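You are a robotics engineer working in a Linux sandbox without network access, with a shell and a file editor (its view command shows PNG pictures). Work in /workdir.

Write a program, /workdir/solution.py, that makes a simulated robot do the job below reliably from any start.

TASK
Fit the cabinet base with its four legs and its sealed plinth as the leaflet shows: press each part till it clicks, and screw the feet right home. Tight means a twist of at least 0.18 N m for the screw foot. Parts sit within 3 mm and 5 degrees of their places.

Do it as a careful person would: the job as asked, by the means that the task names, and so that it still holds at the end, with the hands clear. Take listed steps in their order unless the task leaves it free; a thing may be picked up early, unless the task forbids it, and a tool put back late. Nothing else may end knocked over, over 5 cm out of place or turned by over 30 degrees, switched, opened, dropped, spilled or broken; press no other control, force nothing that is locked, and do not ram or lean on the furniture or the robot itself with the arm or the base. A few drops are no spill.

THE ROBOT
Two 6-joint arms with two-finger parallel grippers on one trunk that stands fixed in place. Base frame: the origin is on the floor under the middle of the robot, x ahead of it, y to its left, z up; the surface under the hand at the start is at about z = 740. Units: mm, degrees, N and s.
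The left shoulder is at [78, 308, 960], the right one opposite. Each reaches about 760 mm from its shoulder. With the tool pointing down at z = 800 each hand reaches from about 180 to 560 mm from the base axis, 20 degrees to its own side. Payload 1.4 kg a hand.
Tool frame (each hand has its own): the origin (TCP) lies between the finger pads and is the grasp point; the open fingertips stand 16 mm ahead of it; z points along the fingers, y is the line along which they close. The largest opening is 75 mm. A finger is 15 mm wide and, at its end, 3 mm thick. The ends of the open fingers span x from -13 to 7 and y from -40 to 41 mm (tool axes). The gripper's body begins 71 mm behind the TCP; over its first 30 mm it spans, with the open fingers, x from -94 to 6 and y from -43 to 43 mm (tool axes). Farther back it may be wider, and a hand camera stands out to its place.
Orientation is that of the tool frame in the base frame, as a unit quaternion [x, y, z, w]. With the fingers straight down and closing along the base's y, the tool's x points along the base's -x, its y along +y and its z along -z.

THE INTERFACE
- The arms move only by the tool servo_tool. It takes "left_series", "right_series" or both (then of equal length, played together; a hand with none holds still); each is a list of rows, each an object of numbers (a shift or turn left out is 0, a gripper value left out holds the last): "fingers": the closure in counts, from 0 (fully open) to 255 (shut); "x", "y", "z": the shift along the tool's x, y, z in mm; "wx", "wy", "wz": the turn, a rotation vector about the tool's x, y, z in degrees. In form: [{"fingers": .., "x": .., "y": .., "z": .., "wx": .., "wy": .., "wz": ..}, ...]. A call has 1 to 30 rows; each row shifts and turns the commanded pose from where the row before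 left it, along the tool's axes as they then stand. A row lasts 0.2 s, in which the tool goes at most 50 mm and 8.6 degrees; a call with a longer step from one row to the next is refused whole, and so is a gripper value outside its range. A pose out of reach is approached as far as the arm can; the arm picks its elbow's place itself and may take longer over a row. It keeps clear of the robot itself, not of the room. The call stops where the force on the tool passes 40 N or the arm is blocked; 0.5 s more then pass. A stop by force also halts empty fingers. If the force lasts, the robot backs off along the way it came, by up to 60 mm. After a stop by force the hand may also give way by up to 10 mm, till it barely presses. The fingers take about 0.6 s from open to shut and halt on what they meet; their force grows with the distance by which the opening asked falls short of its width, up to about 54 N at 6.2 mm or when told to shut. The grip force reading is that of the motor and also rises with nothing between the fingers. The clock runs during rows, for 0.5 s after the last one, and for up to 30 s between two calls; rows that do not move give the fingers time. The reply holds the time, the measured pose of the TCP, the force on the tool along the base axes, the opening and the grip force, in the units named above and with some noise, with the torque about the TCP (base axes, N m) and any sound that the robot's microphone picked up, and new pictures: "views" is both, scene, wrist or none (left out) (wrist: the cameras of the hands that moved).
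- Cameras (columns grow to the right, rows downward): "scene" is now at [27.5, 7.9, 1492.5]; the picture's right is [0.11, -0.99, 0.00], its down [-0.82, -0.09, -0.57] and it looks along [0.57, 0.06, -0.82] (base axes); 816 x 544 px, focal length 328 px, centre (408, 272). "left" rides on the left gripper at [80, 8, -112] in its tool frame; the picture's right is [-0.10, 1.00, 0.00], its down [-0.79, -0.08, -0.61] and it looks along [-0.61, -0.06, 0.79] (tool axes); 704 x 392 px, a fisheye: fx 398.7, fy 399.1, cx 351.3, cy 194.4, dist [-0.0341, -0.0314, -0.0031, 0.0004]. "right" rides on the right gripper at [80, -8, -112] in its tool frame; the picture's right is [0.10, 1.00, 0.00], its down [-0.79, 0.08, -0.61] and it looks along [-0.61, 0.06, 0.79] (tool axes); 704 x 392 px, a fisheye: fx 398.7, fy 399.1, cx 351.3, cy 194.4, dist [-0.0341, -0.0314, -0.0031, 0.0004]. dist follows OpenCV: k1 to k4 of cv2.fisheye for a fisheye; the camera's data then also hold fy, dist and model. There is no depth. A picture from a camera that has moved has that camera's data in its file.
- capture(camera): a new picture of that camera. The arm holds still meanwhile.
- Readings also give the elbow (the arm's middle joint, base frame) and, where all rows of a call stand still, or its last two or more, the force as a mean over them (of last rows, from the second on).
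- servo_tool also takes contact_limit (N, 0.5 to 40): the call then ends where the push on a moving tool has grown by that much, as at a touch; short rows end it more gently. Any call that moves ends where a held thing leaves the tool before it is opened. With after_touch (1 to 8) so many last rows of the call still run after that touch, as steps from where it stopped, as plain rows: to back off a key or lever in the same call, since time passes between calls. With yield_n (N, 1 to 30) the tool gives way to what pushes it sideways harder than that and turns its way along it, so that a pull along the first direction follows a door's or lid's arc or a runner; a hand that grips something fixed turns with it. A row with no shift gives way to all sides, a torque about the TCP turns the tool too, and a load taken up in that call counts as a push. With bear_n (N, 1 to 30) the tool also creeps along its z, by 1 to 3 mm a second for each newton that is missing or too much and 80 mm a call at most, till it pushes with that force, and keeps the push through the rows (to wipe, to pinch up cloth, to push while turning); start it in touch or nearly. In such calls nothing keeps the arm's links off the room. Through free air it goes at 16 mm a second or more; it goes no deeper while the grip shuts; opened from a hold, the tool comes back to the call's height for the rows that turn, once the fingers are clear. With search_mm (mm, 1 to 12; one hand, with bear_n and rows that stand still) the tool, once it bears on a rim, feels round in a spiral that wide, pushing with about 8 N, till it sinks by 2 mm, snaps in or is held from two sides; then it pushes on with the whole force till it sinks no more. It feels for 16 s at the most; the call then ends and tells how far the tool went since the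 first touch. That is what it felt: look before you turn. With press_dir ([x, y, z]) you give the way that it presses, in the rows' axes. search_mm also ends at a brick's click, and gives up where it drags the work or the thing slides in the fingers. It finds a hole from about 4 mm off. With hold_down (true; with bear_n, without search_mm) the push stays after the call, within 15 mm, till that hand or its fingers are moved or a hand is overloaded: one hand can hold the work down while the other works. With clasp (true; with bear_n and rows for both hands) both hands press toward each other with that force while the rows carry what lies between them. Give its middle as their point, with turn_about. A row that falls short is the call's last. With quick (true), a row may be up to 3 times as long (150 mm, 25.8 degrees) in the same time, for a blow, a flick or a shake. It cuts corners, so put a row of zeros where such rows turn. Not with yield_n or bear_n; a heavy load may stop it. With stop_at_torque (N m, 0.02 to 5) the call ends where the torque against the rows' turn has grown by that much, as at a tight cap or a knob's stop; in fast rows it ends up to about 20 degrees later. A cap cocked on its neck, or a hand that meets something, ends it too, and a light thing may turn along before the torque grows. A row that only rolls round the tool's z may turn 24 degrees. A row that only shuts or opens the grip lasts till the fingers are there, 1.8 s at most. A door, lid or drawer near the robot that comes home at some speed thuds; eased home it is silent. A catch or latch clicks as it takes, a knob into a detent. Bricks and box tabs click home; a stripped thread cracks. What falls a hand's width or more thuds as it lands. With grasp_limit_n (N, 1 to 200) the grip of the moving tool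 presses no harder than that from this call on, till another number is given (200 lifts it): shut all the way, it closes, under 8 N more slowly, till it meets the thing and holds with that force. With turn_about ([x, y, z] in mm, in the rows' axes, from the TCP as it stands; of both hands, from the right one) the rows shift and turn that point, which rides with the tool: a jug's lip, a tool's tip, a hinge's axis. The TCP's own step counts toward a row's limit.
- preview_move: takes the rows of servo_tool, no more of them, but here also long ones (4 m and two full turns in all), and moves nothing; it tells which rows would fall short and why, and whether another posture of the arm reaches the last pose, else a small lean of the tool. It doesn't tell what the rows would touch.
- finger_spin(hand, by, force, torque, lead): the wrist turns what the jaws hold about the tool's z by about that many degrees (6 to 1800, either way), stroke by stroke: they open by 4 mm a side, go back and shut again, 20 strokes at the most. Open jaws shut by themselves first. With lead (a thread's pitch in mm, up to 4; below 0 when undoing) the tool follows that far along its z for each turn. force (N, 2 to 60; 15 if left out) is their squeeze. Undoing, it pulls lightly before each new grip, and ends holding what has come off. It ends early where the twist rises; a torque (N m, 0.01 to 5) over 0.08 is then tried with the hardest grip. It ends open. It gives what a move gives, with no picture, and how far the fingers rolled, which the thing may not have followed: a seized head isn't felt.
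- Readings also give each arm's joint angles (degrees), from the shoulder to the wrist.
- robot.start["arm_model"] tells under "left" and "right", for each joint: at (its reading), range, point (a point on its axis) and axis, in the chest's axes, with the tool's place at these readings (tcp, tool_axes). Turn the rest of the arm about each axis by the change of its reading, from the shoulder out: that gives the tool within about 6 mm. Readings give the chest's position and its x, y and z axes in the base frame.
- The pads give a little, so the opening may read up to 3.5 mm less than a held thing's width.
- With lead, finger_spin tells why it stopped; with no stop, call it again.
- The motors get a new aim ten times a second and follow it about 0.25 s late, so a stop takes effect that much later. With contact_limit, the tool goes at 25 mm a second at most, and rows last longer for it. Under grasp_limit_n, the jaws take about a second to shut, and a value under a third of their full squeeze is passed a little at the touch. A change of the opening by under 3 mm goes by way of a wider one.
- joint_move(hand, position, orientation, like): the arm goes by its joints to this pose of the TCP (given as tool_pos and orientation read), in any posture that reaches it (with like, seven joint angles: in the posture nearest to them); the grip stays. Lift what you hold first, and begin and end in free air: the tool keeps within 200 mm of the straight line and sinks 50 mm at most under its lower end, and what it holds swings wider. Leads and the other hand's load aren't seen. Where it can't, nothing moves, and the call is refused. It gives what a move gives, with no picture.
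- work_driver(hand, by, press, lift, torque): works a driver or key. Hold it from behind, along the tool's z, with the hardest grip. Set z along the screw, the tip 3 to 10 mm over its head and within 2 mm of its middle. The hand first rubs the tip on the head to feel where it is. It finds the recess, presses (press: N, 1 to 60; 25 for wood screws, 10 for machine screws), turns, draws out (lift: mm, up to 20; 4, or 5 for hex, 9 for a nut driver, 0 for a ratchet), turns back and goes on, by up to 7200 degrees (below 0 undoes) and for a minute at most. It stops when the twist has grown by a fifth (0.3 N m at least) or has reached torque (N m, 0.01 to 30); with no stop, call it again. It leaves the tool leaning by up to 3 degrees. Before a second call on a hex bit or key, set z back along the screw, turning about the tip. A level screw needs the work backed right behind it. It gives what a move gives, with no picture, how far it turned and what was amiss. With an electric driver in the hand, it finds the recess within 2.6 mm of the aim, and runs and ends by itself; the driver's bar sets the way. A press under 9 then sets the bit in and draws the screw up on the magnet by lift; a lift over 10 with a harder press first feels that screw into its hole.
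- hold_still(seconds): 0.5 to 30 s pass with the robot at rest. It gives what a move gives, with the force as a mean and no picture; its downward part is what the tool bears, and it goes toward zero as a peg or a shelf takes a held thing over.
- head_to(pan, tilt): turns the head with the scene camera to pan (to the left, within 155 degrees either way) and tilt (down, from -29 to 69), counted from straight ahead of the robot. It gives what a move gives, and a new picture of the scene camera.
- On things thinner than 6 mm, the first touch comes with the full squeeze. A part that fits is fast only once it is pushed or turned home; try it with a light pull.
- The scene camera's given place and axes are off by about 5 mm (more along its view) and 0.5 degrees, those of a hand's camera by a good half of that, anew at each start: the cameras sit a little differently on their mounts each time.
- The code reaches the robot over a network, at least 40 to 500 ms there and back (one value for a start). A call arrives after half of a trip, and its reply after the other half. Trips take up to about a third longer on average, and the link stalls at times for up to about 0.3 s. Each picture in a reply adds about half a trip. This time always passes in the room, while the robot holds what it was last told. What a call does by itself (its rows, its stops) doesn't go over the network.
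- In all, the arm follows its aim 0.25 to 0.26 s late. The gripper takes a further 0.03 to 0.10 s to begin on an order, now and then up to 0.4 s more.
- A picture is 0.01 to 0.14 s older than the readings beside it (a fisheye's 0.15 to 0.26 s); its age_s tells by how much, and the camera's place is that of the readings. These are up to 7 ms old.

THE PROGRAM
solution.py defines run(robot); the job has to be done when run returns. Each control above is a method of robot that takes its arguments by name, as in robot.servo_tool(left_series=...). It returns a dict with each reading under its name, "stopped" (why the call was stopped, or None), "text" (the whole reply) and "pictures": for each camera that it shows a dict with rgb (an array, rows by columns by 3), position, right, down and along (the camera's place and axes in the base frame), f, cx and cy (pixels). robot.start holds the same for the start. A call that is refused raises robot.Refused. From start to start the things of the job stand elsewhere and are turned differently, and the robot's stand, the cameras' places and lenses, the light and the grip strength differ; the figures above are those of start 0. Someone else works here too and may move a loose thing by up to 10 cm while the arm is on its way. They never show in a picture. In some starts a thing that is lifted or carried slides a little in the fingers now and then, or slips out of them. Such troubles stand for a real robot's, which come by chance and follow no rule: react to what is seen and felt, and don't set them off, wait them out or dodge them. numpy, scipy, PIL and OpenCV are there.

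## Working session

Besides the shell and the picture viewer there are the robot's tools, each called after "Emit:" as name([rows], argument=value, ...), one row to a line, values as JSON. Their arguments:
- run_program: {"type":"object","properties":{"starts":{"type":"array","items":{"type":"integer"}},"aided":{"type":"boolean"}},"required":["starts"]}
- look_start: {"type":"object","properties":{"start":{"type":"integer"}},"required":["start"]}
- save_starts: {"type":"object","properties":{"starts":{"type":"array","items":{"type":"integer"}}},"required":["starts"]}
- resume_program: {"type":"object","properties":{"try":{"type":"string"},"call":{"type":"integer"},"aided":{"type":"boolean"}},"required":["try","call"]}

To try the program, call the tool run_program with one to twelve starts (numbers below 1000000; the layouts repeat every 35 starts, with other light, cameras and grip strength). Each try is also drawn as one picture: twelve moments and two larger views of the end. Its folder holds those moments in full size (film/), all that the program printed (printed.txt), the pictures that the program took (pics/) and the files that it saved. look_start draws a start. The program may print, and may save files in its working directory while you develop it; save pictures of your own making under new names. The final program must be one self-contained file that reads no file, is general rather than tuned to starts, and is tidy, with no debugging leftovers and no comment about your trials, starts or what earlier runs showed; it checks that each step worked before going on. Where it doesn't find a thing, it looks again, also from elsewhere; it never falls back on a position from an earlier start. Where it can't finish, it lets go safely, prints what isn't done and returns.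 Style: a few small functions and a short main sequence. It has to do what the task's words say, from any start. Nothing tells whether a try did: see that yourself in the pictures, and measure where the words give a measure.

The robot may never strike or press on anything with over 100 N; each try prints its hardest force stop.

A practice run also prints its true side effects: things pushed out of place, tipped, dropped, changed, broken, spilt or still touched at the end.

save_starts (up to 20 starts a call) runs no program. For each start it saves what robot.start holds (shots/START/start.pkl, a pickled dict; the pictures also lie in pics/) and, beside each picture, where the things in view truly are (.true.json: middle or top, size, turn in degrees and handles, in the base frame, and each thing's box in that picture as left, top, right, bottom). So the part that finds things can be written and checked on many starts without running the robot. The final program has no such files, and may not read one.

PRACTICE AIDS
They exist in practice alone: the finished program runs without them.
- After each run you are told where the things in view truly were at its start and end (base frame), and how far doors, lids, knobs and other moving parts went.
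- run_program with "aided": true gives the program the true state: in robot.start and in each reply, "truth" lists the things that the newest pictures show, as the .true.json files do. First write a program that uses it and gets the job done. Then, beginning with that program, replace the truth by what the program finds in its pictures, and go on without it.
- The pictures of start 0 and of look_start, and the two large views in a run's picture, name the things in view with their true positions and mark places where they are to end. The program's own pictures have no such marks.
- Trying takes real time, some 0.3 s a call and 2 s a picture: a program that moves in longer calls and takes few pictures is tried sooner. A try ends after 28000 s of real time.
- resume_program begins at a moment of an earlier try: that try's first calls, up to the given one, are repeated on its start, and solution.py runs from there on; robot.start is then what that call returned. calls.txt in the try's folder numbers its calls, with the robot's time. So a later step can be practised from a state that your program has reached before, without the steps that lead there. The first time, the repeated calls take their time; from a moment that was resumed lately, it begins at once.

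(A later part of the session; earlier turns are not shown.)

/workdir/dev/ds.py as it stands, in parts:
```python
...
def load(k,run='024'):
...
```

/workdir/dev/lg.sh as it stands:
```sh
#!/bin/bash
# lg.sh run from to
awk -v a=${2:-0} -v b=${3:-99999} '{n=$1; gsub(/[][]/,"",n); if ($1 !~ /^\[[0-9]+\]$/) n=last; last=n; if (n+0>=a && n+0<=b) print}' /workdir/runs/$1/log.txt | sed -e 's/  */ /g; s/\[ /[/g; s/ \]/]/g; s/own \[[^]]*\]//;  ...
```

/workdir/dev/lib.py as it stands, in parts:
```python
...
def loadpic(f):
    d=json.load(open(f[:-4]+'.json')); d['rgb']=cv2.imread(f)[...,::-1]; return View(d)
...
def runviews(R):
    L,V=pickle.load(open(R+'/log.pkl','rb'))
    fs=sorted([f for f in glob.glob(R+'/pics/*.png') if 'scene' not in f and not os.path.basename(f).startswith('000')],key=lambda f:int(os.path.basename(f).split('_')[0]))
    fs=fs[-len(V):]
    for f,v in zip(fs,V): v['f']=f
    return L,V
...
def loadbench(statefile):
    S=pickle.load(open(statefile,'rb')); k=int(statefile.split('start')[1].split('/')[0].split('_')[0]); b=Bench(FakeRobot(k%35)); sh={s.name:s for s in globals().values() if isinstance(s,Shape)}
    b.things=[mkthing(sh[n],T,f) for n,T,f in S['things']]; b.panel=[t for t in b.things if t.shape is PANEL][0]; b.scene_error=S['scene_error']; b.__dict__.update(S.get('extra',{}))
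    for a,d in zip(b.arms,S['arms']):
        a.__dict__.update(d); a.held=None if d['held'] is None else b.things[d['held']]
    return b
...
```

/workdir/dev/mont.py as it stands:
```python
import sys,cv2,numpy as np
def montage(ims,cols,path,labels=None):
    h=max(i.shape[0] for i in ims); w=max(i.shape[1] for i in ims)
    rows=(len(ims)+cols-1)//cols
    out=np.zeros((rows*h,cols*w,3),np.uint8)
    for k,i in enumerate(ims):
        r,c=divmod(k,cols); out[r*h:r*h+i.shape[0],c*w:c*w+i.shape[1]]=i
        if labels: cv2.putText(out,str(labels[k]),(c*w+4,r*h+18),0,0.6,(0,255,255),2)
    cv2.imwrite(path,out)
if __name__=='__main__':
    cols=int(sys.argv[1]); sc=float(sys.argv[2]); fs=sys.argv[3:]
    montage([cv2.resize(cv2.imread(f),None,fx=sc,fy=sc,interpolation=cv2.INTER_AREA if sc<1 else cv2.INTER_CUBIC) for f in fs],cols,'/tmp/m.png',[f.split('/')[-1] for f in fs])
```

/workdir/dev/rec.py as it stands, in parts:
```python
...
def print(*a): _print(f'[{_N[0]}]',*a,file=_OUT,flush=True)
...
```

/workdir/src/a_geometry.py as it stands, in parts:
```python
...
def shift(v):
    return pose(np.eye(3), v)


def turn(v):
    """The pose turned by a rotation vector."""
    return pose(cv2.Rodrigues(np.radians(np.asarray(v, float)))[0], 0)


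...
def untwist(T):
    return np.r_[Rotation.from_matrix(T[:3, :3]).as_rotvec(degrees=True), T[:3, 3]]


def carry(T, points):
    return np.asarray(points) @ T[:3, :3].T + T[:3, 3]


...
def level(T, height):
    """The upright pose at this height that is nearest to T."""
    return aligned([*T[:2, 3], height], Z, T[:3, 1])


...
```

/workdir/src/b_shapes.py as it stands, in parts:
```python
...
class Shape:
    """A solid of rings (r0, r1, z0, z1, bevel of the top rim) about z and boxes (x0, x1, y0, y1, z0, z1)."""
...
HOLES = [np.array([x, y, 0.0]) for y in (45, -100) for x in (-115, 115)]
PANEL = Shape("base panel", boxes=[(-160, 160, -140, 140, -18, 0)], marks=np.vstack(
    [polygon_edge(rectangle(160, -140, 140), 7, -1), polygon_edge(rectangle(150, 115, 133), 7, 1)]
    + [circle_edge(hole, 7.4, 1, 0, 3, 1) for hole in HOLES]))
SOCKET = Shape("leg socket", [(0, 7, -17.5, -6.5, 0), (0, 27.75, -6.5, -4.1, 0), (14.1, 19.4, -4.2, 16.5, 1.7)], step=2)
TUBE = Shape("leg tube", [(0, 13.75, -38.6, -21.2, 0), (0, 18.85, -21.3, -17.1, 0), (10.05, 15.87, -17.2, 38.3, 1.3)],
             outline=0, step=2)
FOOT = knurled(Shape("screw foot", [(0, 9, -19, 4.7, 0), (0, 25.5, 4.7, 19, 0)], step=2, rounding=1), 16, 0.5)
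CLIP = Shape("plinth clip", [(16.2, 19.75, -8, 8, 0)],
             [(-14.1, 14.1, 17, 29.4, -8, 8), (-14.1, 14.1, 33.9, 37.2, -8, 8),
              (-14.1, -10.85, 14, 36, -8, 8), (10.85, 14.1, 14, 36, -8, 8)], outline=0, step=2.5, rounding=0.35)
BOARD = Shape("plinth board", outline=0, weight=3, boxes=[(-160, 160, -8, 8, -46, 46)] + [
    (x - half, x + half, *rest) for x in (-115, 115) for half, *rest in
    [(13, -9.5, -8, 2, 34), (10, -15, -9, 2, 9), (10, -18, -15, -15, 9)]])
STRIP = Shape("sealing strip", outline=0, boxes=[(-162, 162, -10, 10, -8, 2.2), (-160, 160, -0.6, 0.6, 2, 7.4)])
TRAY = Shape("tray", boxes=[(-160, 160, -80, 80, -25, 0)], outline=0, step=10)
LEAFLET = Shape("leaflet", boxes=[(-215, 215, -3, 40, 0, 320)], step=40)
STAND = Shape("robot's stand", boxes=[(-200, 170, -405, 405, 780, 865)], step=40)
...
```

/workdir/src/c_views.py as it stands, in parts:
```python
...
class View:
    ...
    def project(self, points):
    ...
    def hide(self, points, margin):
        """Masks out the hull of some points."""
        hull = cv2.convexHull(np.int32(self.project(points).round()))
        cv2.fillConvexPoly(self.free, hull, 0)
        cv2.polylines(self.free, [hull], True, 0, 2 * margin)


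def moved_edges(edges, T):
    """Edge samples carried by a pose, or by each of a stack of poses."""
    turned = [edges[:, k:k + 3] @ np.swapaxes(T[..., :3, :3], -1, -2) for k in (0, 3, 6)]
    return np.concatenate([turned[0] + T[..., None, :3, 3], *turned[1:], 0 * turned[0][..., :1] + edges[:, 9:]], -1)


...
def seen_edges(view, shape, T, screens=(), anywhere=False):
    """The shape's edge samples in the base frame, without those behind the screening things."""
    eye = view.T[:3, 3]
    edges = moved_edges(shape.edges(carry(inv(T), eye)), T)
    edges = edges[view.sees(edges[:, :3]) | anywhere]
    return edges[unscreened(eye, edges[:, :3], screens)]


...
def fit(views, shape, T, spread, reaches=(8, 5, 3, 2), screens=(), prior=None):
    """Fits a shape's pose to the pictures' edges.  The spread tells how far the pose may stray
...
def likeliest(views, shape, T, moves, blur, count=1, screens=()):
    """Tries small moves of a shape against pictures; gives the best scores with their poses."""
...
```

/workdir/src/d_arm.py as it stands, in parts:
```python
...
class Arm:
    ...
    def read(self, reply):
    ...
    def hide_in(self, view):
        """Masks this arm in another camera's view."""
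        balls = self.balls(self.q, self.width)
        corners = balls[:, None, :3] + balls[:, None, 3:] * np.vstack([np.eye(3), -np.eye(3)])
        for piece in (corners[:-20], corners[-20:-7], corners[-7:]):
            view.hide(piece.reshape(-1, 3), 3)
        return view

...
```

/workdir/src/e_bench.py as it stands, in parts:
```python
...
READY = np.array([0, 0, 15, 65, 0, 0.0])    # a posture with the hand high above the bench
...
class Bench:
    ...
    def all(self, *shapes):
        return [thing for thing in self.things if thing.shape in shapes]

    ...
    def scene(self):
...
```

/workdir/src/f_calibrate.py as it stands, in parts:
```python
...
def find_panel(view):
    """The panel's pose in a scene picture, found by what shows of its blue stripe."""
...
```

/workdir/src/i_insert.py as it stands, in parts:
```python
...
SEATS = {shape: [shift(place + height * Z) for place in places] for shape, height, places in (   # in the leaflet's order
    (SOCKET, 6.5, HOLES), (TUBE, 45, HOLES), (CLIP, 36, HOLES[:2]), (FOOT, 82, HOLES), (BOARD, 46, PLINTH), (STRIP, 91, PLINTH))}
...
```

```bash
cd /workdir; sed -n 1,356p src/g_survey.py
```

```text
# ---------------------------------------------------------------- finding the large things

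def best_boxes(plan, height, length, width, count):
    """The poses of the level rectangles of a plan view that stand out most from all round them."""
    plan, long, wide, best = cv2.pyrDown(np.float32(plan)), round(length / CELL / 2), round(width / CELL / 2), []
    for angle in np.arange(0, 180, 1.5):
        warp = cv2.getRotationMatrix2D((225, 106), angle, 1) + [[0, 0, 25], [0, 0, 144]]
        turned = cv2.warpAffine(plan, warp, (500, 500), borderMode=cv2.BORDER_REPLICATE)
        sides, ends = cv2.blur(turned, (long, 3)), cv2.blur(turned, (3, wide))
        score = (cv2.blur(turned, (long, wide | 1))
                 - np.maximum(*(np.roll(sides, way * (wide // 2 + 3), 0) for way in (-1, 1))) * 0.8
                 - sum(np.roll(ends, way * (long // 2 + 2), 1) for way in (-1, 1)) * 0.1)
        for _ in range(count):
            _, top, _, at = cv2.minMaxLoc(score)
            best.append((-top, angle, plan_points(2 * cv2.invertAffineTransform(warp) @ [*at, 1], height)))
            cv2.circle(score, at, 35, -1, -1)
    poses = []
    for _, angle, centre in sorted(best, key=lambda box: box[0]):
        if all(norm(centre - T[:3, 3]) > width + 30 for T in poses):
            poses.append(shift(centre) @ turn(Z * (90 - angle)))
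    return poses[:count]


def opened(mask, size):
    return cv2.morphologyEx(np.uint8(mask), cv2.MORPH_OPEN, np.ones((size, size)))


def grey_map(bench, view):
    """How much each pixel has the colour of the grey parts (0 to 1)."""
    warmth, brightness = view.tones(bench.bare)
    return (np.clip((-0.04 - warmth) / 0.05, 0, 1) * (warmth > -0.35) * (brightness < 0.95)).astype(np.float32)


def overview(bench):
    """A scene picture of the table's top alone, with the arms out of the way."""
    for arm in bench.arms:
        park(bench, arm)
    scene = bench.scene()
    warmth, brightness = scene.tones(bench.panel.at + disc(100, 4) * [2, 7, 0])
    plain = plan_view(scene, np.float32((abs(cv2.blur(warmth, (3, 3))) < 0.04) & (brightness > 0.6)), TABLE) > 0.5
    cells = patches(opened(plan_view(scene, warmth, TABLE) > 0, 5) | opened(plain, 9), 5000)
    points = [plan_points(patch, TABLE) for patch in cells]
    points = np.vstack([patch for patch in points if norm(patch.mean(0) - bench.panel.at) < 650])
    (x0, y0, _), (x1, y1, _) = np.percentile(points, (0.2, 99.5), axis=0)
    bench.table = np.array([(x0, y0, TABLE), (x0, y1, TABLE), (x1, y1, TABLE), (x1, y0, TABLE)])
    scene.free *= cv2.fillConvexPoly(0 * scene.free, np.int32(scene.project(bench.table)), 1)
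    bare = plan_points(CELLS, TABLE)[::5, ::5][plain[::5, ::5]]
    bench.bare = bare[scene.sees(bare)]
    return scene


def find_furnishings(bench, scene):
    """Finds the two trays and the leaflet, which the hands have to keep off."""
    warmth, brightness = scene.tones(bench.bare)
    from_panel = PANEL.distance(carry(inv(bench.panel.T), plan_points(CELLS, TABLE)))
    brown = np.clip((warmth - 0.02) / 0.06, 0, 1) + 0.6 * grey_map(bench, scene) * scene.free
    trays = best_boxes(plan_view(scene, brown, TABLE + 25) * (from_panel < 260), TABLE + 25, 320, 160, 2)
    bench.things += [Thing(TRAY, fit([scene], TRAY, T, (0.1, 0.1, 3, 9, 9, 0.1), (4, 3, 2)).T) for T in trays]
    paper = plan_view(scene, scene.free * (warmth < -0.08) * (brightness > 1), TABLE) * (from_panel > 25)
    for cells in patches(cv2.blur(paper, (7, 7)) > 0.45, 3000):
        points = plan_points(cells, TABLE)
        a, b = (points[np.argmin(points @ [1, side, 0])] for side in (-0.6, 0.6))
        if norm(a - b) > 300:
            bench.things.append(Thing(LEAFLET, aligned((a + b) / 2, Z, np.cross(a - b, Z))))


def find_long(bench, scene, shape):
    """Where the scene picture has the board, by its pale top edge, or the grey strip."""
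    warmth, brightness = scene.tones(bench.bare)
    if shape is STRIP:
        feature, height, size = grey_map(bench, scene) * (brightness > 0.35), 8, (324, 20)
    else:
        feature, height, size = np.clip(brightness - 6 * warmth - 1, 0, 0.7) * (brightness > 1), 96, (320, 16)
    feature = np.where(scene.free, feature, feature.max())
    T = best_boxes(plan_view(scene, feature, TABLE + height), TABLE + height, *size, 1)[0]
    return T @ shift(-46 * Z * (shape is BOARD))


# ---------------------------------------------------------------- finding the parts

WANTED = {SOCKET: 4, TUBE: 4, CLIP: 2, FOOT: 4, BOARD: 1, STRIP: 1}
SPINS = [turn(Z * angle) for angle in range(0, 360, 15)]
LEANS = [turn(Z * 137.5 * k) @ turn(Y * np.degrees(np.arccos(1 - k / 40))) for k in range(81)]


def dark_map(bench, view):
    return grey_map(bench, view) * np.clip((0.85 - view.tones(bench.bare)[1]) / 0.2, 0, 1)


def cream_map(bench, view):
    """The pixels of narrow pale things, as the clips are."""
    warmth, brightness = view.tones(bench.bare)
    size = int(18 * view.focal[0] / (view.T[2, 3] - TABLE))
    around = cv2.morphologyEx(brightness, cv2.MORPH_OPEN, np.ones((size, size)))
    return cv2.dilate(np.float32((warmth < -0.01) & (brightness > np.maximum(around + 0.3, 1.05))), None)


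LEGS = [SOCKET, TUBE, FOOT]
COLOURS = {SOCKET: dark_map, TUBE: dark_map, FOOT: dark_map, CLIP: cream_map}


def spots(bench, views, colour, least, unseen=0.3):
    """The places where the pictures show a colour that no known thing explains, the clearest first.
    What no picture shows counts as having the colour to some degree."""
    cells = plan_points(CELLS[::3, ::3], TABLE + 28)
    on_table = ((cells > bench.table[0]) & (cells < bench.table[2] - 40))[..., :2].all(2)
    handy = np.clip((950 - np.min([norm(cells - arm.base, axis=2) for arm in bench.arms], 0)) / 330, 0, 1)
    handy *= on_table & (bench.clearance(np.dstack([cells, 0 * handy])[:, :, None], bench.all(TRAY)) > 5)
    screens = [thing for thing in bench.things if thing.shape not in (TRAY, colour is dark_map and PANEL)]
    total, weight = 0.01 * unseen, 0.01
    for view in views:
        pixels, eye = view.project(cells), view.T[:3, 3]
        clear = on_table & view.sees(cells) & (unit(eye - cells)[..., 2] > 0.5)
        clear[clear] = unscreened(eye, view.on_level(pixels[clear], TABLE), screens)
        total, weight = total + clear * sample(colour(bench, view), pixels), weight + clear
    plan, found = cv2.blur(handy * total / weight, (5, 5)), []
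    while plan.max() > least:
        at = cv2.minMaxLoc(plan)[3]
        found.append(cells[at[::-1]])
        cv2.circle(plan, at, 8, 0, -1)
    return found


def look_over(bench, arm, points):
    """Hand pictures in which each of the points shows from near by, from two directions."""
    points, screens = np.reshape(points, (-1, 3)), bench.all(BOARD, LEAFLET, STAND, TUBE)
    postures = [q for point in points for q in vantages(bench, arm, point, (210, 270, 340))]
    if not postures:
        return []
    blank, sights, merits, views = arm.look(), [], [], []
    blank.free = cv2.erode(blank.free, np.ones((75, 75)))
    for q in postures:
        blank.T = arm.camera_at(q)
        sight = blank.T[:3, 3] - points
        clear = np.mean([unscreened(blank.T[:3, 3], points - down * Z, screens) for down in (0, 22)], 0) ** 2
        sights.append(unit(sight))
        merits.append(clear * blank.sees(points) * np.clip((420 - norm(sight, axis=1)) / 200, 0, CHANCE.uniform(0.7, 1)))
    sights, merits, wanted = np.array(sights), np.array(merits), np.full(len(points), 1.4)
    while (merits @ wanted).any():
        k = np.argmax(merits @ wanted / (150 + norm(postures - arm.q, axis=1)))
        try:
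            travel(bench, arm, postures[k], OPEN)
            views.append(arm.look())
            wanted = np.maximum(wanted - np.maximum(merits[k], 0.4) * (merits[k] > 0), 0)
            merits[((sights * sights[k]).sum(2) > np.cos(np.radians(28))) & (merits[k] > 0)] = 0
        except Setback:
            merits[k] = 0
    print('looked', arm.side, len(points), len(postures), len(views), wanted)  #DBG
    park(bench, arm)
    return views


def views_of(views, point, screens, count):
    """The views that show the surroundings of a point best."""
    def merit(view):
        around, eye = point + disc(20, 10), view.T[:3, 3]
        return np.mean(view.sees(around) & unscreened(eye, around, screens)) ** 2 / norm(eye - point)

    return [view for view in sorted(views, key=merit)[-count:] if merit(view) > 1 / 700]


def standing(shape, T, point):
    """The pose with these axes that rests on the level of a point."""
    return pose(T[:3, :3], point - (shape.points @ T[2, :3]).min() * Z)


def tint(bench, views, colour, screens):
    """Gives each view a map: 1 where it shows a colour, -1 where not, 0 where a known part is in the way."""
    for view in views:
        rest = copy(view)
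        rest.free = view.free.copy()
        for thing in screens:
            if thing.shape in WANTED:
                rest.hide(carry(thing.T, thing.shape.points), 1)
        view.colour = (2 * colour(bench, view) - 1) * rest.free


def coverage(view, points, moves):
    """For each move of a solid's points: how much more of its outline is filled with the colour than not."""
    bins = np.int32(view.project(points) * norm(points.mean(0) - view.T[:3, 3]) / view.focal[0] / 4) @ [1, 1000]
    points = points[np.unique(bins, return_index=True)[1]]
    return sample(view.colour, view.project(points @ moves[:, :3, :3].swapaxes(1, 2) + moves[:, None, :3, 3])).sum(1)


def guesses(views, shape, stances, moves, screens, count=1):
    """The likeliest poses of a shape, by colour and by edges, among some stances with small moves."""
    grid = CHANCE.uniform(shape.points.min(0), shape.points.max(0), (15000, 3))
    bulk, found = grid[shape.distance(grid) < 0], []
    fillings = [sum(coverage(view, carry(T, bulk), moves) for view in views) / 100 for T in stances]
    for filled, T in sorted(zip(fillings, stances), key=lambda pair: pair[0].max())[-30:]:
        best = moves[np.argsort(-filled)[:40]]
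        found += [(score + filled.max(), T) for score, T in likeliest(views, shape, T, best, 3, count, screens)]
    return [T for _, T in sorted(found, key=lambda guess: -guess[0])[:6]]


def agree(views, shape, T, screens):
    """Fits a pose to views that are a little out of register: to each by itself, and then to the fits."""
    lean, scatter = 8 if shape in LEGS else 0.5, np.diag([0.4, 0.4, 0.4, 2, 2, 2]) ** 2
    for reaches in (7, 5, 3), (4, 3, 2):
        starts = [slide(view, shape, T, 2 * reaches[0], 2, screens)[1] for view in views]
        fits = [fit([view], shape, start, (lean, lean, 8, 6, 6, 6), reaches, screens, T) for view, start in zip(views, starts)]
        weights = [inv(inv(found.information) + scatter) * (found.support + 0.01) ** 2 for found in fits]
        T = T @ twist(solve(sum(weights), sum(weight @ untwist(inv(T) @ found.T) for weight, found in zip(weights, fits))))
    return T


def borne_out(views, shape, poses, screens):
    """The best fit of some poses to several views, and its support."""
    best = 0, None
    for k, T in enumerate(poses):
        if k == 0 or 0.05 * k + 0.18 < best[0] < 0.7:
            T = agree(views, shape, T, screens)
            supports = [fit([view], shape, slide(view, shape, T, 7, 1.5, screens)[1], (1, 1, 1, 2, 2, 2), (4, 2), screens).support
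                        for view in views]
            seen, whole = ([len(seen_edges(view, shape, T, some)) for view in views] for some in (screens, ()))
            support = np.dot(supports, seen) / max(sum(seen), 0.7 * sum(whole), 180)
            best = (support, Thing(shape, T)) if support > best[0] else best
    return best


def identify(bench, views, point, shapes, stances):
    """The support for the part that the nearest views show at a point, and that part."""
    screens = bench.around(Thing(TUBE, shift(point)))
    tall = [thing for thing in screens if thing.shape not in (TRAY, PANEL)]
    views, found = views_of(views, point, screens, 3), [(0, None)]
    identify.views = views  #DBG
    moves = np.array([shift(step + up * Z) for step in disc(32, 4) for up in range(0, 25, 6)])
    tint(bench, views, COLOURS[shapes[0]], screens)
    for shape in shapes * (len(views) > 1):
        poses = [standing(shape, stance, np.r_[point[:2], TABLE]) for stance in stances]
        found.append(borne_out(views, shape, guesses(views, shape, poses, moves, tall, 1 + 5 // len(poses)), screens))
    return max(found, key=lambda item: item[0])


def ends_of(thing):
    return [carry(thing.T, (x, 0, thing.shape.top + 22)) for x in (-150, 150)]


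def hooks_shown(views, T, screens):
    """How much darker than the board's face the views are where a pose has the plates of its hooks."""
    plates, score = np.array(list(product((-121, -109, 109, 121), (-10,), (14, 21, 28)))), 0
    for view in views:
        seen, eye = slide(view, BOARD, T, 5, 1.5, screens)[1], view.T[:3, 3]
        hooks, face = carry(seen, plates), carry(seen, plates * [0.7, 1, 1])
        dark, pale = (sample(view.rgb, view.project(points)).sum(1) + 1 for points in (hooks, face))
        clear = view.sees(hooks) & view.sees(face) & unscreened(eye, hooks, screens) & unscreened(eye, face, screens)
        score += clear * np.maximum(unit(hooks - eye) @ T[:3, 1], 0) @ np.clip(0.75 - dark / pale, -0.25, 0.25)
    return score


def refine_long(bench, scene, views, thing):
    """Fits the board or the strip to near views of its ends; forgets it where they do not show it."""
    bench.things.remove(thing)
    views = list({view: 0 for end in ends_of(thing) for view in views_of(views, end, bench.things, 2)})
    moves = [twist([0, 0, *move]) for move in product((-2, -1, 0, 1, 2), range(-44, 45, 4), range(-12, 13, 3), (0,))]
    moves = thing.T @ moves @ inv(thing.T)
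    if len(views) < 2:
        return
    if thing.shape is STRIP:
        tint(bench, views, grey_map, bench.things)
        poses = guesses(views, STRIP, [thing.T], moves, bench.things, 5)
    else:
        poses = [[T for _, T in likeliest(views, BOARD, thing.T @ way, moves, 3, 3)] for way in SPINS[::12]]
        print('hooks', [round(hooks_shown([scene, *views], some[0], bench.things), 2) for some in poses])  #DBG
        poses = max(poses, key=lambda some: hooks_shown([scene, *views], some[0], bench.things))
    support, found = borne_out(views, thing.shape, poses, bench.things)
    print('long', thing.shape.name, round(support, 2), found and untwist(found.T)); refine_long.views = views  #DBG
    if support > 0.3:
        bench.things.append(resting(bench, found))


def resting(bench, thing):
    """Lifts a thing that seems to lie in the table or, with what is too wide for the holes, in a tray."""
    points = thing.shape.points
    wide = carry(thing.T, points[norm(points[:, :2], axis=1) > 17])
    depths = [-TRAY.distance(carry(inv(tray.T), wide)).min() - tilt(thing.T) / 2.5
              for tray in bench.all(TRAY) if tilt(thing.T) < 10]
    return Thing(thing.shape, shift(max(0, TABLE - carry(thing.T, points)[:, 2].min() - 0.5, *depths) * Z) @ thing.T)


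def lacking(bench, shape):
    return WANTED[shape] - sum(thing.shape is shape for thing in bench.things)


def name_parts(bench, scene, views, points, enough):
    """Adds the small parts that the views show near these points, the upright and clear ones first."""
    for kinds, stances, least in (LEGS, SPINS[:1], 0.62), ([CLIP], SPINS, 0.55), (LEGS, SPINS[:1], 0.58), (LEGS, LEANS, enough):
        def vacant(point, room):
            return all(norm(thing.at - point) > room for thing in bench.things if thing.shape.rings)

        shapes = [shape for shape in kinds if lacking(bench, shape)]
        places = [point for point in (shapes and spots(bench, [scene, *views], COLOURS[shapes[0]], 0.33))
                  if vacant(point, 38) and norm(points - point, axis=1).min() < 55]
        found = [identify(bench, views, point, shapes, stances)
                 for point in places[:4 + sum(lacking(bench, shape) for shape in shapes)]]
        for support, thing in sorted(found, key=lambda item: -item[0]):
            if thing: print('part', thing.shape.name, round(support, 2), thing.at, round(tilt(thing.T)), support > least)  #DBG
            if support > least and lacking(bench, thing.shape) and vacant(thing.at, 25):
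                bench.things.append(resting(bench, thing))


def suspects(bench, views, least, unseen):
    colours = {colour: 0 for shape, colour in COLOURS.items() if lacking(bench, shape)}
    return [point for colour in colours for point in spots(bench, views, colour, least, unseen)]


def search(bench, scene, views, points, enough):
    """Adds near views of some points, and of the long parts if they are lacking; notes what these show."""
    long = [Thing(shape, find_long(bench, scene, shape)) for shape in (BOARD, STRIP) if lacking(bench, shape)]
    bench.things += long
    points = [end for thing in long for end in ends_of(thing)] + points()
    for arm in bench.arms:
        views += look_over(bench, arm, [point for point in points if point[1] * arm.outward > 0])
    for thing in long:
        refine_long(bench, scene, views, thing)
    if points:
        name_parts(bench, scene, views, np.array(points), enough)


def survey(bench):
    """Looks for the parts whose places are not known, in likely places first and then in hidden ones."""
    scene, views = overview(bench), []
    search(bench, scene, views, lambda: suspects(bench, [scene], 0.55, 0.3), 0.57)
    search(bench, scene, views, lambda: suspects(bench, [scene], 0.36, 0.3), 0.49)
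    hidden = sorted(suspects(bench, [scene, *views], 0.33, 1), key=lambda point: norm(point - bench.lost_at))
    for k in range(0, len(hidden), 12):
        if any(lacking(bench, shape) for shape in COLOURS):
            search(bench, scene, views, lambda: hidden[k:k + 12], 0.43)


def missing(bench, scene):
    """The loose parts that a scene picture ought to show and does not."""
    def gone(thing):
        points = carry(thing.T, 0.7 * thing.shape.points)
        return (scene.sees(points).all() and sample(COLOURS[thing.shape](bench, scene), scene.project(points)).mean() < 0.2
                and unscreened(scene.T[:3, 3], points, bench.around(thing)).mean() > 0.6)

    return [thing for thing in bench.all(*COLOURS) if thing.seat is None and gone(thing)]


def take_stock(bench, shape):
    """Checks that the panel and the loose parts are where they were, and finds those that are not."""
    scene = bench.scene()
    poses = [level(T, TABLE + 18) for T in (bench.panel.T, find_panel(scene)) if T is not None]
    seen = best_fit(fit([scene], PANEL, T, (0.3, 0.3, 2, 3, 3, 1), (3, 2)) for T in poses)
    if seen.support > 0.55 and abs(carry(seen.T, HOLES) - carry(bench.panel.T, HOLES)).max() > 5:
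        print('panel moved', seen.support, untwist(inv(bench.panel.T) @ seen.T))  #DBG
        bench.move_panel(seen.T)
    for thing in missing(bench, scene) and missing(bench, overview(bench)):
        print('gone', thing.shape.name, thing.at)  #DBG
        bench.lose(thing)
    if not bench.searched or all(thing.home for thing in bench.all(shape)):
        survey(bench)
        bench.searched = True
```

```bash
cd /workdir/runs; cat > ../dev/lastscene.py <<'E'
import sys,glob,os,cv2
from mont import montage
ims=[];names=[]
for a in sys.argv[2:]:
    R,_,i=a.partition(':'); fs=sorted(glob.glob(f'/workdir/runs/{R}/pics/*scene.png'),key=lambda f:int(os.path.basename(f).split('_')[0])); f=fs[int(i or -1)]
    ims.append(cv2.resize(cv2.imread(f)[130:400,150:690],None,fx=1.17,fy=1.17,interpolation=cv2.INTER_CUBIC)); names.append(R+' '+os.path.basename(f))
montage(ims,int(sys.argv[1]),'/tmp/m.png',names)
E
python3 ../dev/lastscene.py 2 027_start31 027_start34 027_start23 027_start30
```

```text
(no output)
```

View /tmp/m.png

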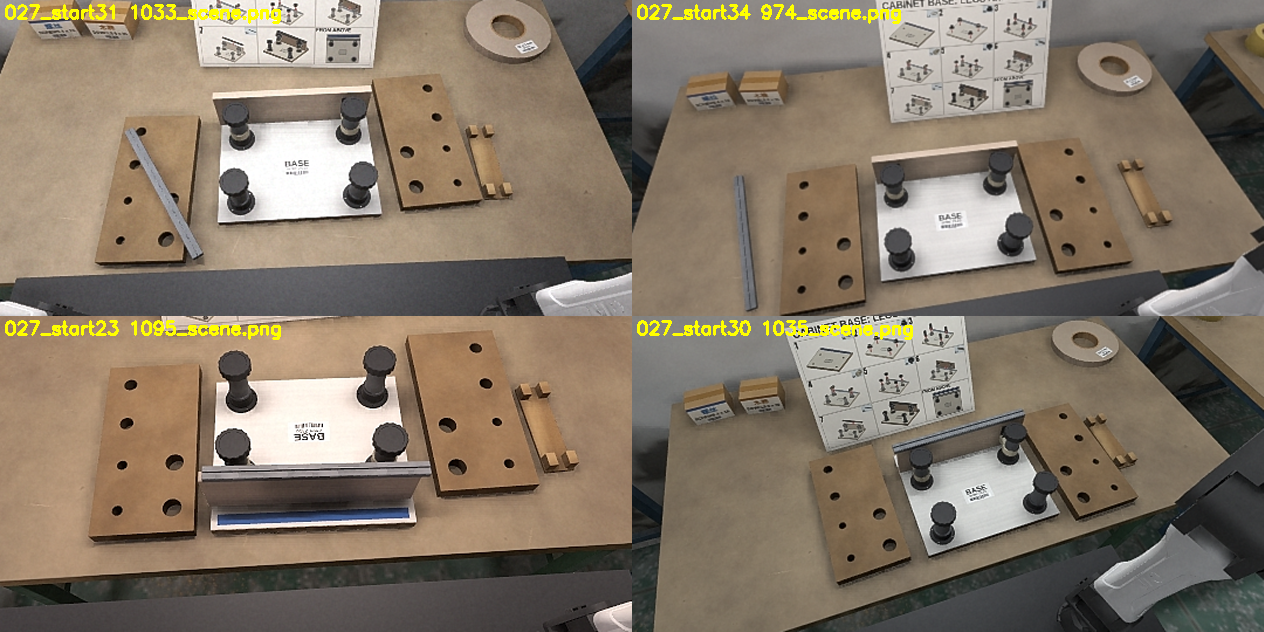

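```bash
cd /workdir/dev; cat > scn.py <<'E'
from lib import *
def scenes(R):
    """(call no, view file, reply) of scene captures"""
    L,V=pickle.load(open(R+'/log.pkl','rb'))
    fs=sorted([f for f in glob.glob(R+'/pics/*scene.png') if not os.path.basename(f).startswith('000')],key=lambda f:int(os.path.basename(f).split('_')[0]))
    cs=[(i+1,r) for i,(n,k,r) in enumerate(L) if n=='capture' and k['camera']=='scene']
    out=[]; last=None
    for (n,r),f in zip(cs,fs[-len(cs):]):
        q=next(x[2] for x in L[n-1::-1] if 'left_joint angles' in x[2])
        out.append((n,f,r,q))
    return out
def sceneview(b,f,q):
    v=loadpic(f); v.T=v.T@b.scene_error
    for a in b.arms: a.read(q); a.hide_in(v)
    v.hide(STAND.points,4); return v
def parked(b): return all(abs(a.q-READY-[75*a.outward,0,0,0,0,0]).max()<5 for a in b.arms)
def benchat(R,n):
    fs=sorted(glob.glob(R+'/state*.pkl')); f=[f for f in fs if int(f[-8:-4])>=n] or fs[-1:]
    return loadbench(f[0])
def truepanel(tr):
    p=[t for t in tr if 'panel' in t['name']][0]; P=shift(p['centre'])@turn(Z*p['yaw'])
    pts=np.array([t['centre'] for t in tr if t['name']=='leg tube' and t['centre'][2]==803],float)
    H=np.array([min(HOLES,key=lambda h:norm((carry(P,h)-x)[:2])) for x in pts]+[[0,0,0.]]); pts=np.vstack([pts,p['centre']])
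    a=(H-H.mean(0))@[1,1j,0]; c=(pts-pts.mean(0))@[1,1j,0]; T=turn(Z*np.degrees(np.angle((c*a.conj()).sum())))
    return shift((pts.mean(0)-carry(T,H.mean(0)))*[1,1,0]+758*Z)@T
E
cat > t62.py <<'E'
from scn import *
for k in [25,28,21,31,23,27,30,34,19,3,1]:
    R=f'/workdir/runs/027_start{k}'; c=0
    for n,f,r,q in scenes(R):
        tr=r['truth']; B=[t for t in tr if t['name']=='plinth board']; S=[t for t in tr if t['name']=='plinth seal']
        if not B or B[0]['centre'][2]!=804 or n<700: continue
        P=truepanel(tr); tb=carry(inv(P),np.array(B[0]['centre'],float))-[0,88.3,46]
        if abs(tb[1])>10: continue
        b=benchat(R,n); v=sceneview(b,f,q)
        if not parked(b): continue
        c+=1
        if c>3: break
        res=[]
        for shapes in ((),(FOOT,),(FOOT,SOCKET)):
            th=[t for t in b.things if t.shape not in (TRAY,LEAFLET,STRIP)]
            E=np.vstack([seen_edges(v,p.shape,b.panel.T@p.seat,set(th)-{p}) for p in [b.panel]+b.all(*shapes)])
            sh=Shape('l',boxes=PANEL.boxes,step=99,marks=moved_edges(E,inv(b.panel.T)))
            T0=find_panel(v); T0=b.panel.T if T0 is None else level(T0,758)
            pf=fit([v],sh,T0,(0.3,0.3,0.5,3,3,2),(4,3,2,2),prior=level(T0,758))
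            home=pf.T@SEATS[BOARD][0]; scr=b.all(FOOT,TUBE,CLIP)
            g=likeliest([v],BOARD,home,[home@shift(x*X)@inv(home) for x in range(-30,31)],1,1,scr)[0][1]
            bf=fit([v],BOARD,g,(1,0.2,0.3,5,1,0.5),(3,2,2),scr)
            res.append(f'{pf.support:.2f} g{untwist(inv(home)@g)[3]:4.0f} {bf.support:.2f} {untwist(inv(home)@bf.T)[3:5].round(1)}')
        print(k,n,'true',tb[:2].round(1),'|',' | '.join(res))
E
python3 t62.py
```

```text
25 986 true [-2.5 -0.3] | 0.93 g  22 0.69 [20.7  4.3] | 0.86 g   1 0.70 [-1.4  4.1] | 0.73 g   1 0.74 [-2.2  4.3]
28 886 true [ 1.4 -0.3] | 0.94 g  -5 0.76 [-1.6  0.2] | 0.90 g  -8 0.76 [-3.9  0.4] | 0.82 g  -7 0.76 [-2.8  0.4]
28 907 true [ 1.4 -0.3] | 0.95 g  -5 0.76 [-2.4  0.2] | 0.90 g  -7 0.76 [-4.   0.4] | 0.81 g  -5 0.78 [0.3 0.4]
28 908 true [ 1.4 -0.3] | 0.95 g  -5 0.77 [-2.1  0.2] | 0.90 g  -7 0.76 [-4.   0.4] | 0.81 g  -6 0.77 [-2.5  0.4]
21 767 true [ 2.  -0.3] | 0.99 g  -1 0.84 [-0.1 -1.1] | 0.68 g  -0 0.85 [ 1.  -0.7] | 0.68 g   4 0.86 [ 3.7 -2.1]
31 819 true [-2.2 -1. ] | 0.96 g  -5 0.90 [-3.7  0. ] | 0.77 g  -4 0.91 [-3.1  0. ] | 0.76 g  -5 0.90 [-3.6 -1. ]
31 857 true [-2.2 -1. ] | 0.96 g  -4 0.90 [-3.2  0.1] | 0.77 g  -5 0.90 [-3.7  0. ] | 0.76 g  -5 0.90 [-3.7 -1.1]
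31 858 true [-2.2 -1. ] | 0.96 g  -4 0.90 [-3.2  0.1] | 0.76 g  -4 0.91 [-3.2  0. ] | 0.76 g  -4 0.91 [-3.2 -1. ]
23 834 true [ 4.1 -0.8] | 0.90 g   4 0.79 [ 4.4 -0.9] | 0.87 g   4 0.80 [ 4.2 -1.3] | 0.83 g   4 0.80 [ 4.2 -1.3]
23 918 true [ 4.1 -0.8] | 0.90 g   8 0.61 [ 6.5 -0.6] | 0.87 g   4 0.64 [ 4.2 -1.3] | 0.81 g   4 0.64 [ 4.2 -1.2]
23 942 true [ 4.1 -0.8] | 0.91 g   4 0.64 [ 4.3 -1. ] | 0.87 g   4 0.66 [ 4.2 -1.2] | 0.82 g   4 0.66 [ 4.2 -1.1]
27 833 true [ 1.3 -1.1] | 0.98 g   2 0.89 [ 2.7 -0.9] | 0.76 g   1 0.89 [ 1.8 -0.7] | 0.77 g   1 0.89 [ 1.8 -1.6]
30 823 true [ 1.  -1.3] | 0.98 g   3 0.90 [ 3. -2.] | 0.75 g   3 0.91 [ 3.1 -1.5] | 0.72 g   2 0.91 [ 2.4 -2.4]
30 941 true [ 0.8 -1.3] | 0.98 g  -7 0.78 [-5.2 -1.6] | 0.75 g  -6 0.78 [-4.6 -0.8] | 0.71 g  -5 0.80 [-4.2 -1.6]
30 963 true [ 0.8 -1.3] | 0.98 g  -5 0.78 [-4.2 -1.6] | 0.75 g  -6 0.76 [-4.8 -0.9] | 0.71 g  -5 0.78 [-4.5 -1.6]
34 790 true [ 3.9 -0.8] | 0.99 g   2 0.84 [ 2.7 -1. ] | 0.74 g   3 0.87 [ 4.2 -0.8] | 0.72 g   3 0.88 [ 4.2 -1.9]
34 816 true [ 3.9 -0.8] | 0.99 g   3 0.86 [ 4.4 -1. ] | 0.74 g   3 0.87 [ 4.2 -0.8] | 0.73 g   3 0.87 [ 4.2 -1.9]
34 817 true [ 3.9 -0.8] | 0.99 g   3 0.86 [ 4.4 -1. ] | 0.75 g   3 0.87 [ 4.1 -0.7] | 0.73 g   3 0.88 [ 4.1 -1.9]
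19 1046 true [ 2.  -1.5] | 0.98 g   3 0.88 [ 2.5 -0.9] | 0.71 g   3 0.88 [ 2.5 -0.6] | 0.72 g   3 0.88 [ 2.6 -2. ]
3 874 true [27.8 -2.4] | 0.38 g -27 0.66 [-27.   -3.1] | 0.26 g -29 0.67 [-29.4  -8.4] | 0.24 g -29 0.67 [-29.3  -8.9]
3 905 true [22.8 -2.2] | 0.41 g  -6 0.80 [-6.5 -2.6] | 0.26 g  -4 0.78 [-4.7 -7.6] | 0.24 g  -4 0.78 [-4.6 -7.1]
1 863 true [ 1.5 -0.3] | 0.98 g   0 0.88 [ 0.9 -1.6] | 0.75 g  -1 0.88 [ 0.5 -1. ] | 0.80 g   2 0.90 [ 2.2 -1.5]
1 895 true [ 2.5 -1.3] | 0.98 g   0 0.87 [ 0.8 -1.5] | 0.75 g  -0 0.88 [ 1.1 -1.1] | 0.80 g   0 0.87 [ 0.7 -1.8]
```

```bash
cd /workdir; W=140 dev/lg.sh 027_start21 778 900 | grep -v "poised\|\['run\|== t\|panel\|dip" | awk '!/inhand/ || (++c%3==1)' | cut -c1-120; echo; W=140 dev/lg.sh 027_start30 846 1010 | grep  "plan\|pick\|watch\|bear\|push 28\|inspect\|Setb" | cut -c1-120
```

```text
[778] choose sealing strip [[162]] [20] [50] (0,)
[778] plan sealing strip left [0. 93.3] pitch 40 [-5.8 0. 7.9] 20
[780] pick sealing strip left [536. 402.5 747.7] 0 0.66 [0.2 0.1 0.1 -2.3 -0.7 1.3]
[783] grip 19.4 [-0.3 0. -0.4 -1.2 -0.6 -0.1]
[787] watch [41.3 -6.8 19.8 42.1 -12.1 58.1] 27760868.117308162 [3.3 8.5 4.1]
[790] inhand 0.58 [-1.3 -0.4 0.1 -3.6 0.1 0.5] 19.4
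[800] bear 0 [0.4 0. 6.4] rot [-1.5 0.3 0.2] F [0.9 -1.2 11.1] 
[804] inhand 0.59 [-1.4 0.1 0.1 -0.5 -0. 0.3] 19.4
[812] bear 1 [-0.4 0.3 6.6] rot [-1. 0.4 0.] F [0.3 -0.7 10.4] 
[816] inhand 0.55 [-0.4 -0. 0. -0.4 -0. 0.4] 19.4
[818] bear 2 [-1. 1.4 6.5] rot [-0.2 0.3 0.1] F [-1.8 2.3 8.7] 
[824] bear 3 [1.3 -0.7 7.4] rot [0.1 0.4 0.1] F [0. 0.4 12.3] 
[831] bear 4 [-0. 0.3 8.1] rot [-0. 0. 0.2] F [-0.4 1.8 9.8] 
[835] inhand 0.57 [-0.4 -0.1 0. -1.1 -0. -0.6] 19.4
[844] inhand 0.56 [0.1 0.2 -0. 1.3 0. -0.1] 19.4
[846] bear 5 [-1.6 -1.8 6.9] rot [0.1 0.3 0.2] F [-1.1 1.2 10.8] 
[856] inhand 0.55 [0.2 -0.1 0. -1.5 0. 0.9] 19.4
[864] bear 6 [1. 0.5 6.2] rot [0.3 -0.7 0.1] F [1.2 0.2 11.6] 
[869] inhand 0.58 [-0.3 0.3 0. 1.1 -0.1 -0.4] 19.4
[874] bear 7 [-3.6 1. 1.1] rot [-0.9 0.3 0.] F [0.1 2. 6.7] 
[875] push 4 [-2. 2.9 -0.9] rot [-0.8 0.3 -0.] F [-1. 0.8 2.8] 
[876] push 8 [-3.4 2.6 -3.7] rot [-1.3 0.2 0.2] F [-0.7 1.1 7.3] 
[877] push 12 [-3.1 4.1 -4.6] rot [-1.4 0.4 0.3] F [0. 0.3 10.5] 
[878] push 16 [-4.3 5.2 -6.2] rot [-1.8 0.7 0.4] F [-1.5 1.2 14.4] 
[879] >> ['stopped in row 3 (left hand): the arm was blocked; the commanded pose is now the measured one'] stopped in ro
[879] push 20 [-2.7 1.1 -1.5] rot [-1.4 -0.6 0.2] F [-0.1 0.5 18.6] 
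[880] >> ['stopped in row 6 (left hand): the arm was blocked; the commanded pose is now the measured one'] stopped in ro
[880] push 24 [-2.9 1.9 -2.1] rot [-1. -0.5 0.3] F [-1.6 1.5 22.8] 
[881] >> ['stopped in row 6 (left hand): the arm was blocked; the commanded pose is now the measured one'] stopped in ro
[881] push 28 [-2.6 2.3 -2.4] rot [-0.5 -0.5 0.4] F [-1.4 1.1 25.1] 
[886] inspect sealing strip 0.49 661 [-1.9 0.4 0.6 1.1 2.1 -2.6] ([], [([398, -66], -91.0)])
[891] The legs and the plinth are fitted.
[891] real 2909.272888660431 cpu 165.030944421 pics 207

[846] plan sealing strip right [0. 93.3] pitch 0 [-0. 0. 10.] 20
[851] pick sealing strip right [408.1 41.5 773.] 0 0.61 [-0.1 -0. -0.3 -0. -0.8 -0.3]
[869] bear 0 [0. -0.5 8.4] rot [0.2 0.8 0.] F [2.2 0.5 12.5] 
[881] bear 1 [0.1 -0.7 7.9] rot [-0.4 0.6 0.] F [1.2 1.6 14.] 
[886] bear 2 [-0.5 -0.4 6.7] rot [0.1 2.1 0.1] F [1.6 0.6 12.5] 
[891] bear 3 [0.2 -1.3 7.] rot [-0.1 0.6 0.] F [2.1 0.9 12.1] 
[896] bear 4 [-0.2 1. 7.] rot [-0.1 2.1 -0.2] F [1.8 1.1 13.7] 
[904] bear 5 [-0.8 -1.3 6.7] rot [0.1 0.6 -0.] F [2.7 0.8 13.6] 
[916] bear 6 [2.2 1.8 7.6] rot [0. 0.3 0.3] F [-0.5 0.5 12.1] 
[926] bear 7 [-2.7 -0.9 2.1] rot [0.2 0.5 0.1] F [1.9 0.6 10.4] 
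[933] push 28 [-7. 0.5 -6.4] rot [1.9 0.6 0.3] F [-1.2 0.1 26.2] 
[937] inspect sealing strip 0.44 276 [-0.5 0.5 0.2 -0.1 -1.7 1.4] ([], [([427, -267], -89.0)])
[937] Setback: a sealing strip is not quite home
[945] inspect sealing strip 0.5 290 [-0.7 -1.3 -0.2 0. -2.2 1.1] ([], [([427, -267], -89.0)])
[955] push 28 [-5.8 -0.9 -6.] rot [-1.5 -1.6 -0.1] F [0.7 1. 25.5] 
[959] inspect sealing strip 0.26 252 [0.2 -0.1 -1. 0. -0.2 2.5] ([], [([427, -267], -89.0)])
[959] Setback: a sealing strip is not quite home
[967] inspect sealing strip 0.25 292 [-0.3 -0. -1.1 0. -0.5 5.] ([], [([427, -267], -89.0)])
[977] push 28 [-5.1 -1.1 -7.5] rot [-1.4 -0.6 0.1] F [0.1 0.4 25.4] 
[981] inspect sealing strip 0.3 267 [-0.3 -0.4 -0.8 -0. -1.3 4.9] ([], [([427, -267], -89.0)])
[981] Setback: a sealing strip is not quite home
[989] inspect sealing strip 0.29 249 [0.1 -0.2 -0.5 -0. -1.5 7.5] ([], [([427, -267], -89.0)])
[999] push 28 [-5.5 -1.8 -7.4] rot [-1.4 -0.8 0.2] F [-0.8 0.7 24.9] 
[1003] inspect sealing strip 0.41 378 [0.4 -0.2 -0. 0. 1.6 -3.6] ([], [([427, -267], -89.0)])
```

```bash
cd /workdir/dev; cat > t63.py <<'E'
from scn import *
c=[]
for k in [25,28,21,31,23,27,30,34,19,3,1]:
    R=f'/workdir/runs/027_start{k}'; b=loadbench(sorted(glob.glob(R+'/state*.pkl'))[0])
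    if not b.all(STRIP): continue
    S=b.all(STRIP)[0].T; L,V=runviews(R)
    for v in V:
        if v['n']<48 or v['n']>780: continue
        e=carry(inv(S),v['T'][:3,3])
        for s in (-1,1):
            d=e-[s*162,0,0]
            if s*d[0]>40: c.append((s*d[0]/norm(d)**2,k,v,carry(S,[s*162,0,-3])))
c.sort(key=lambda x:-x[0]); ims=[];names=[]
for m,k,v,p in c:
    w=loadpic(v['f']); w.T=v['T']; u=w.project(p)
    if 40<u[0]<660 and 40<u[1]<230 and sum(n.startswith(str(k)+' ') for n in names)<2:
        im=cv2.getRectSubPix(np.ascontiguousarray(w.raw[...,::-1]),(80,80),tuple(map(float,u)))[::-1,::-1]
        ims.append(cv2.resize(np.uint8((im/255)**0.7*255),(310,310),interpolation=cv2.INTER_CUBIC)); names.append(f"{k} {v['n']}")
    if len(ims)==8: break
montage(ims,4,'/tmp/m.png',names)
E
python3 t63.py
```

```text
(no output)
```

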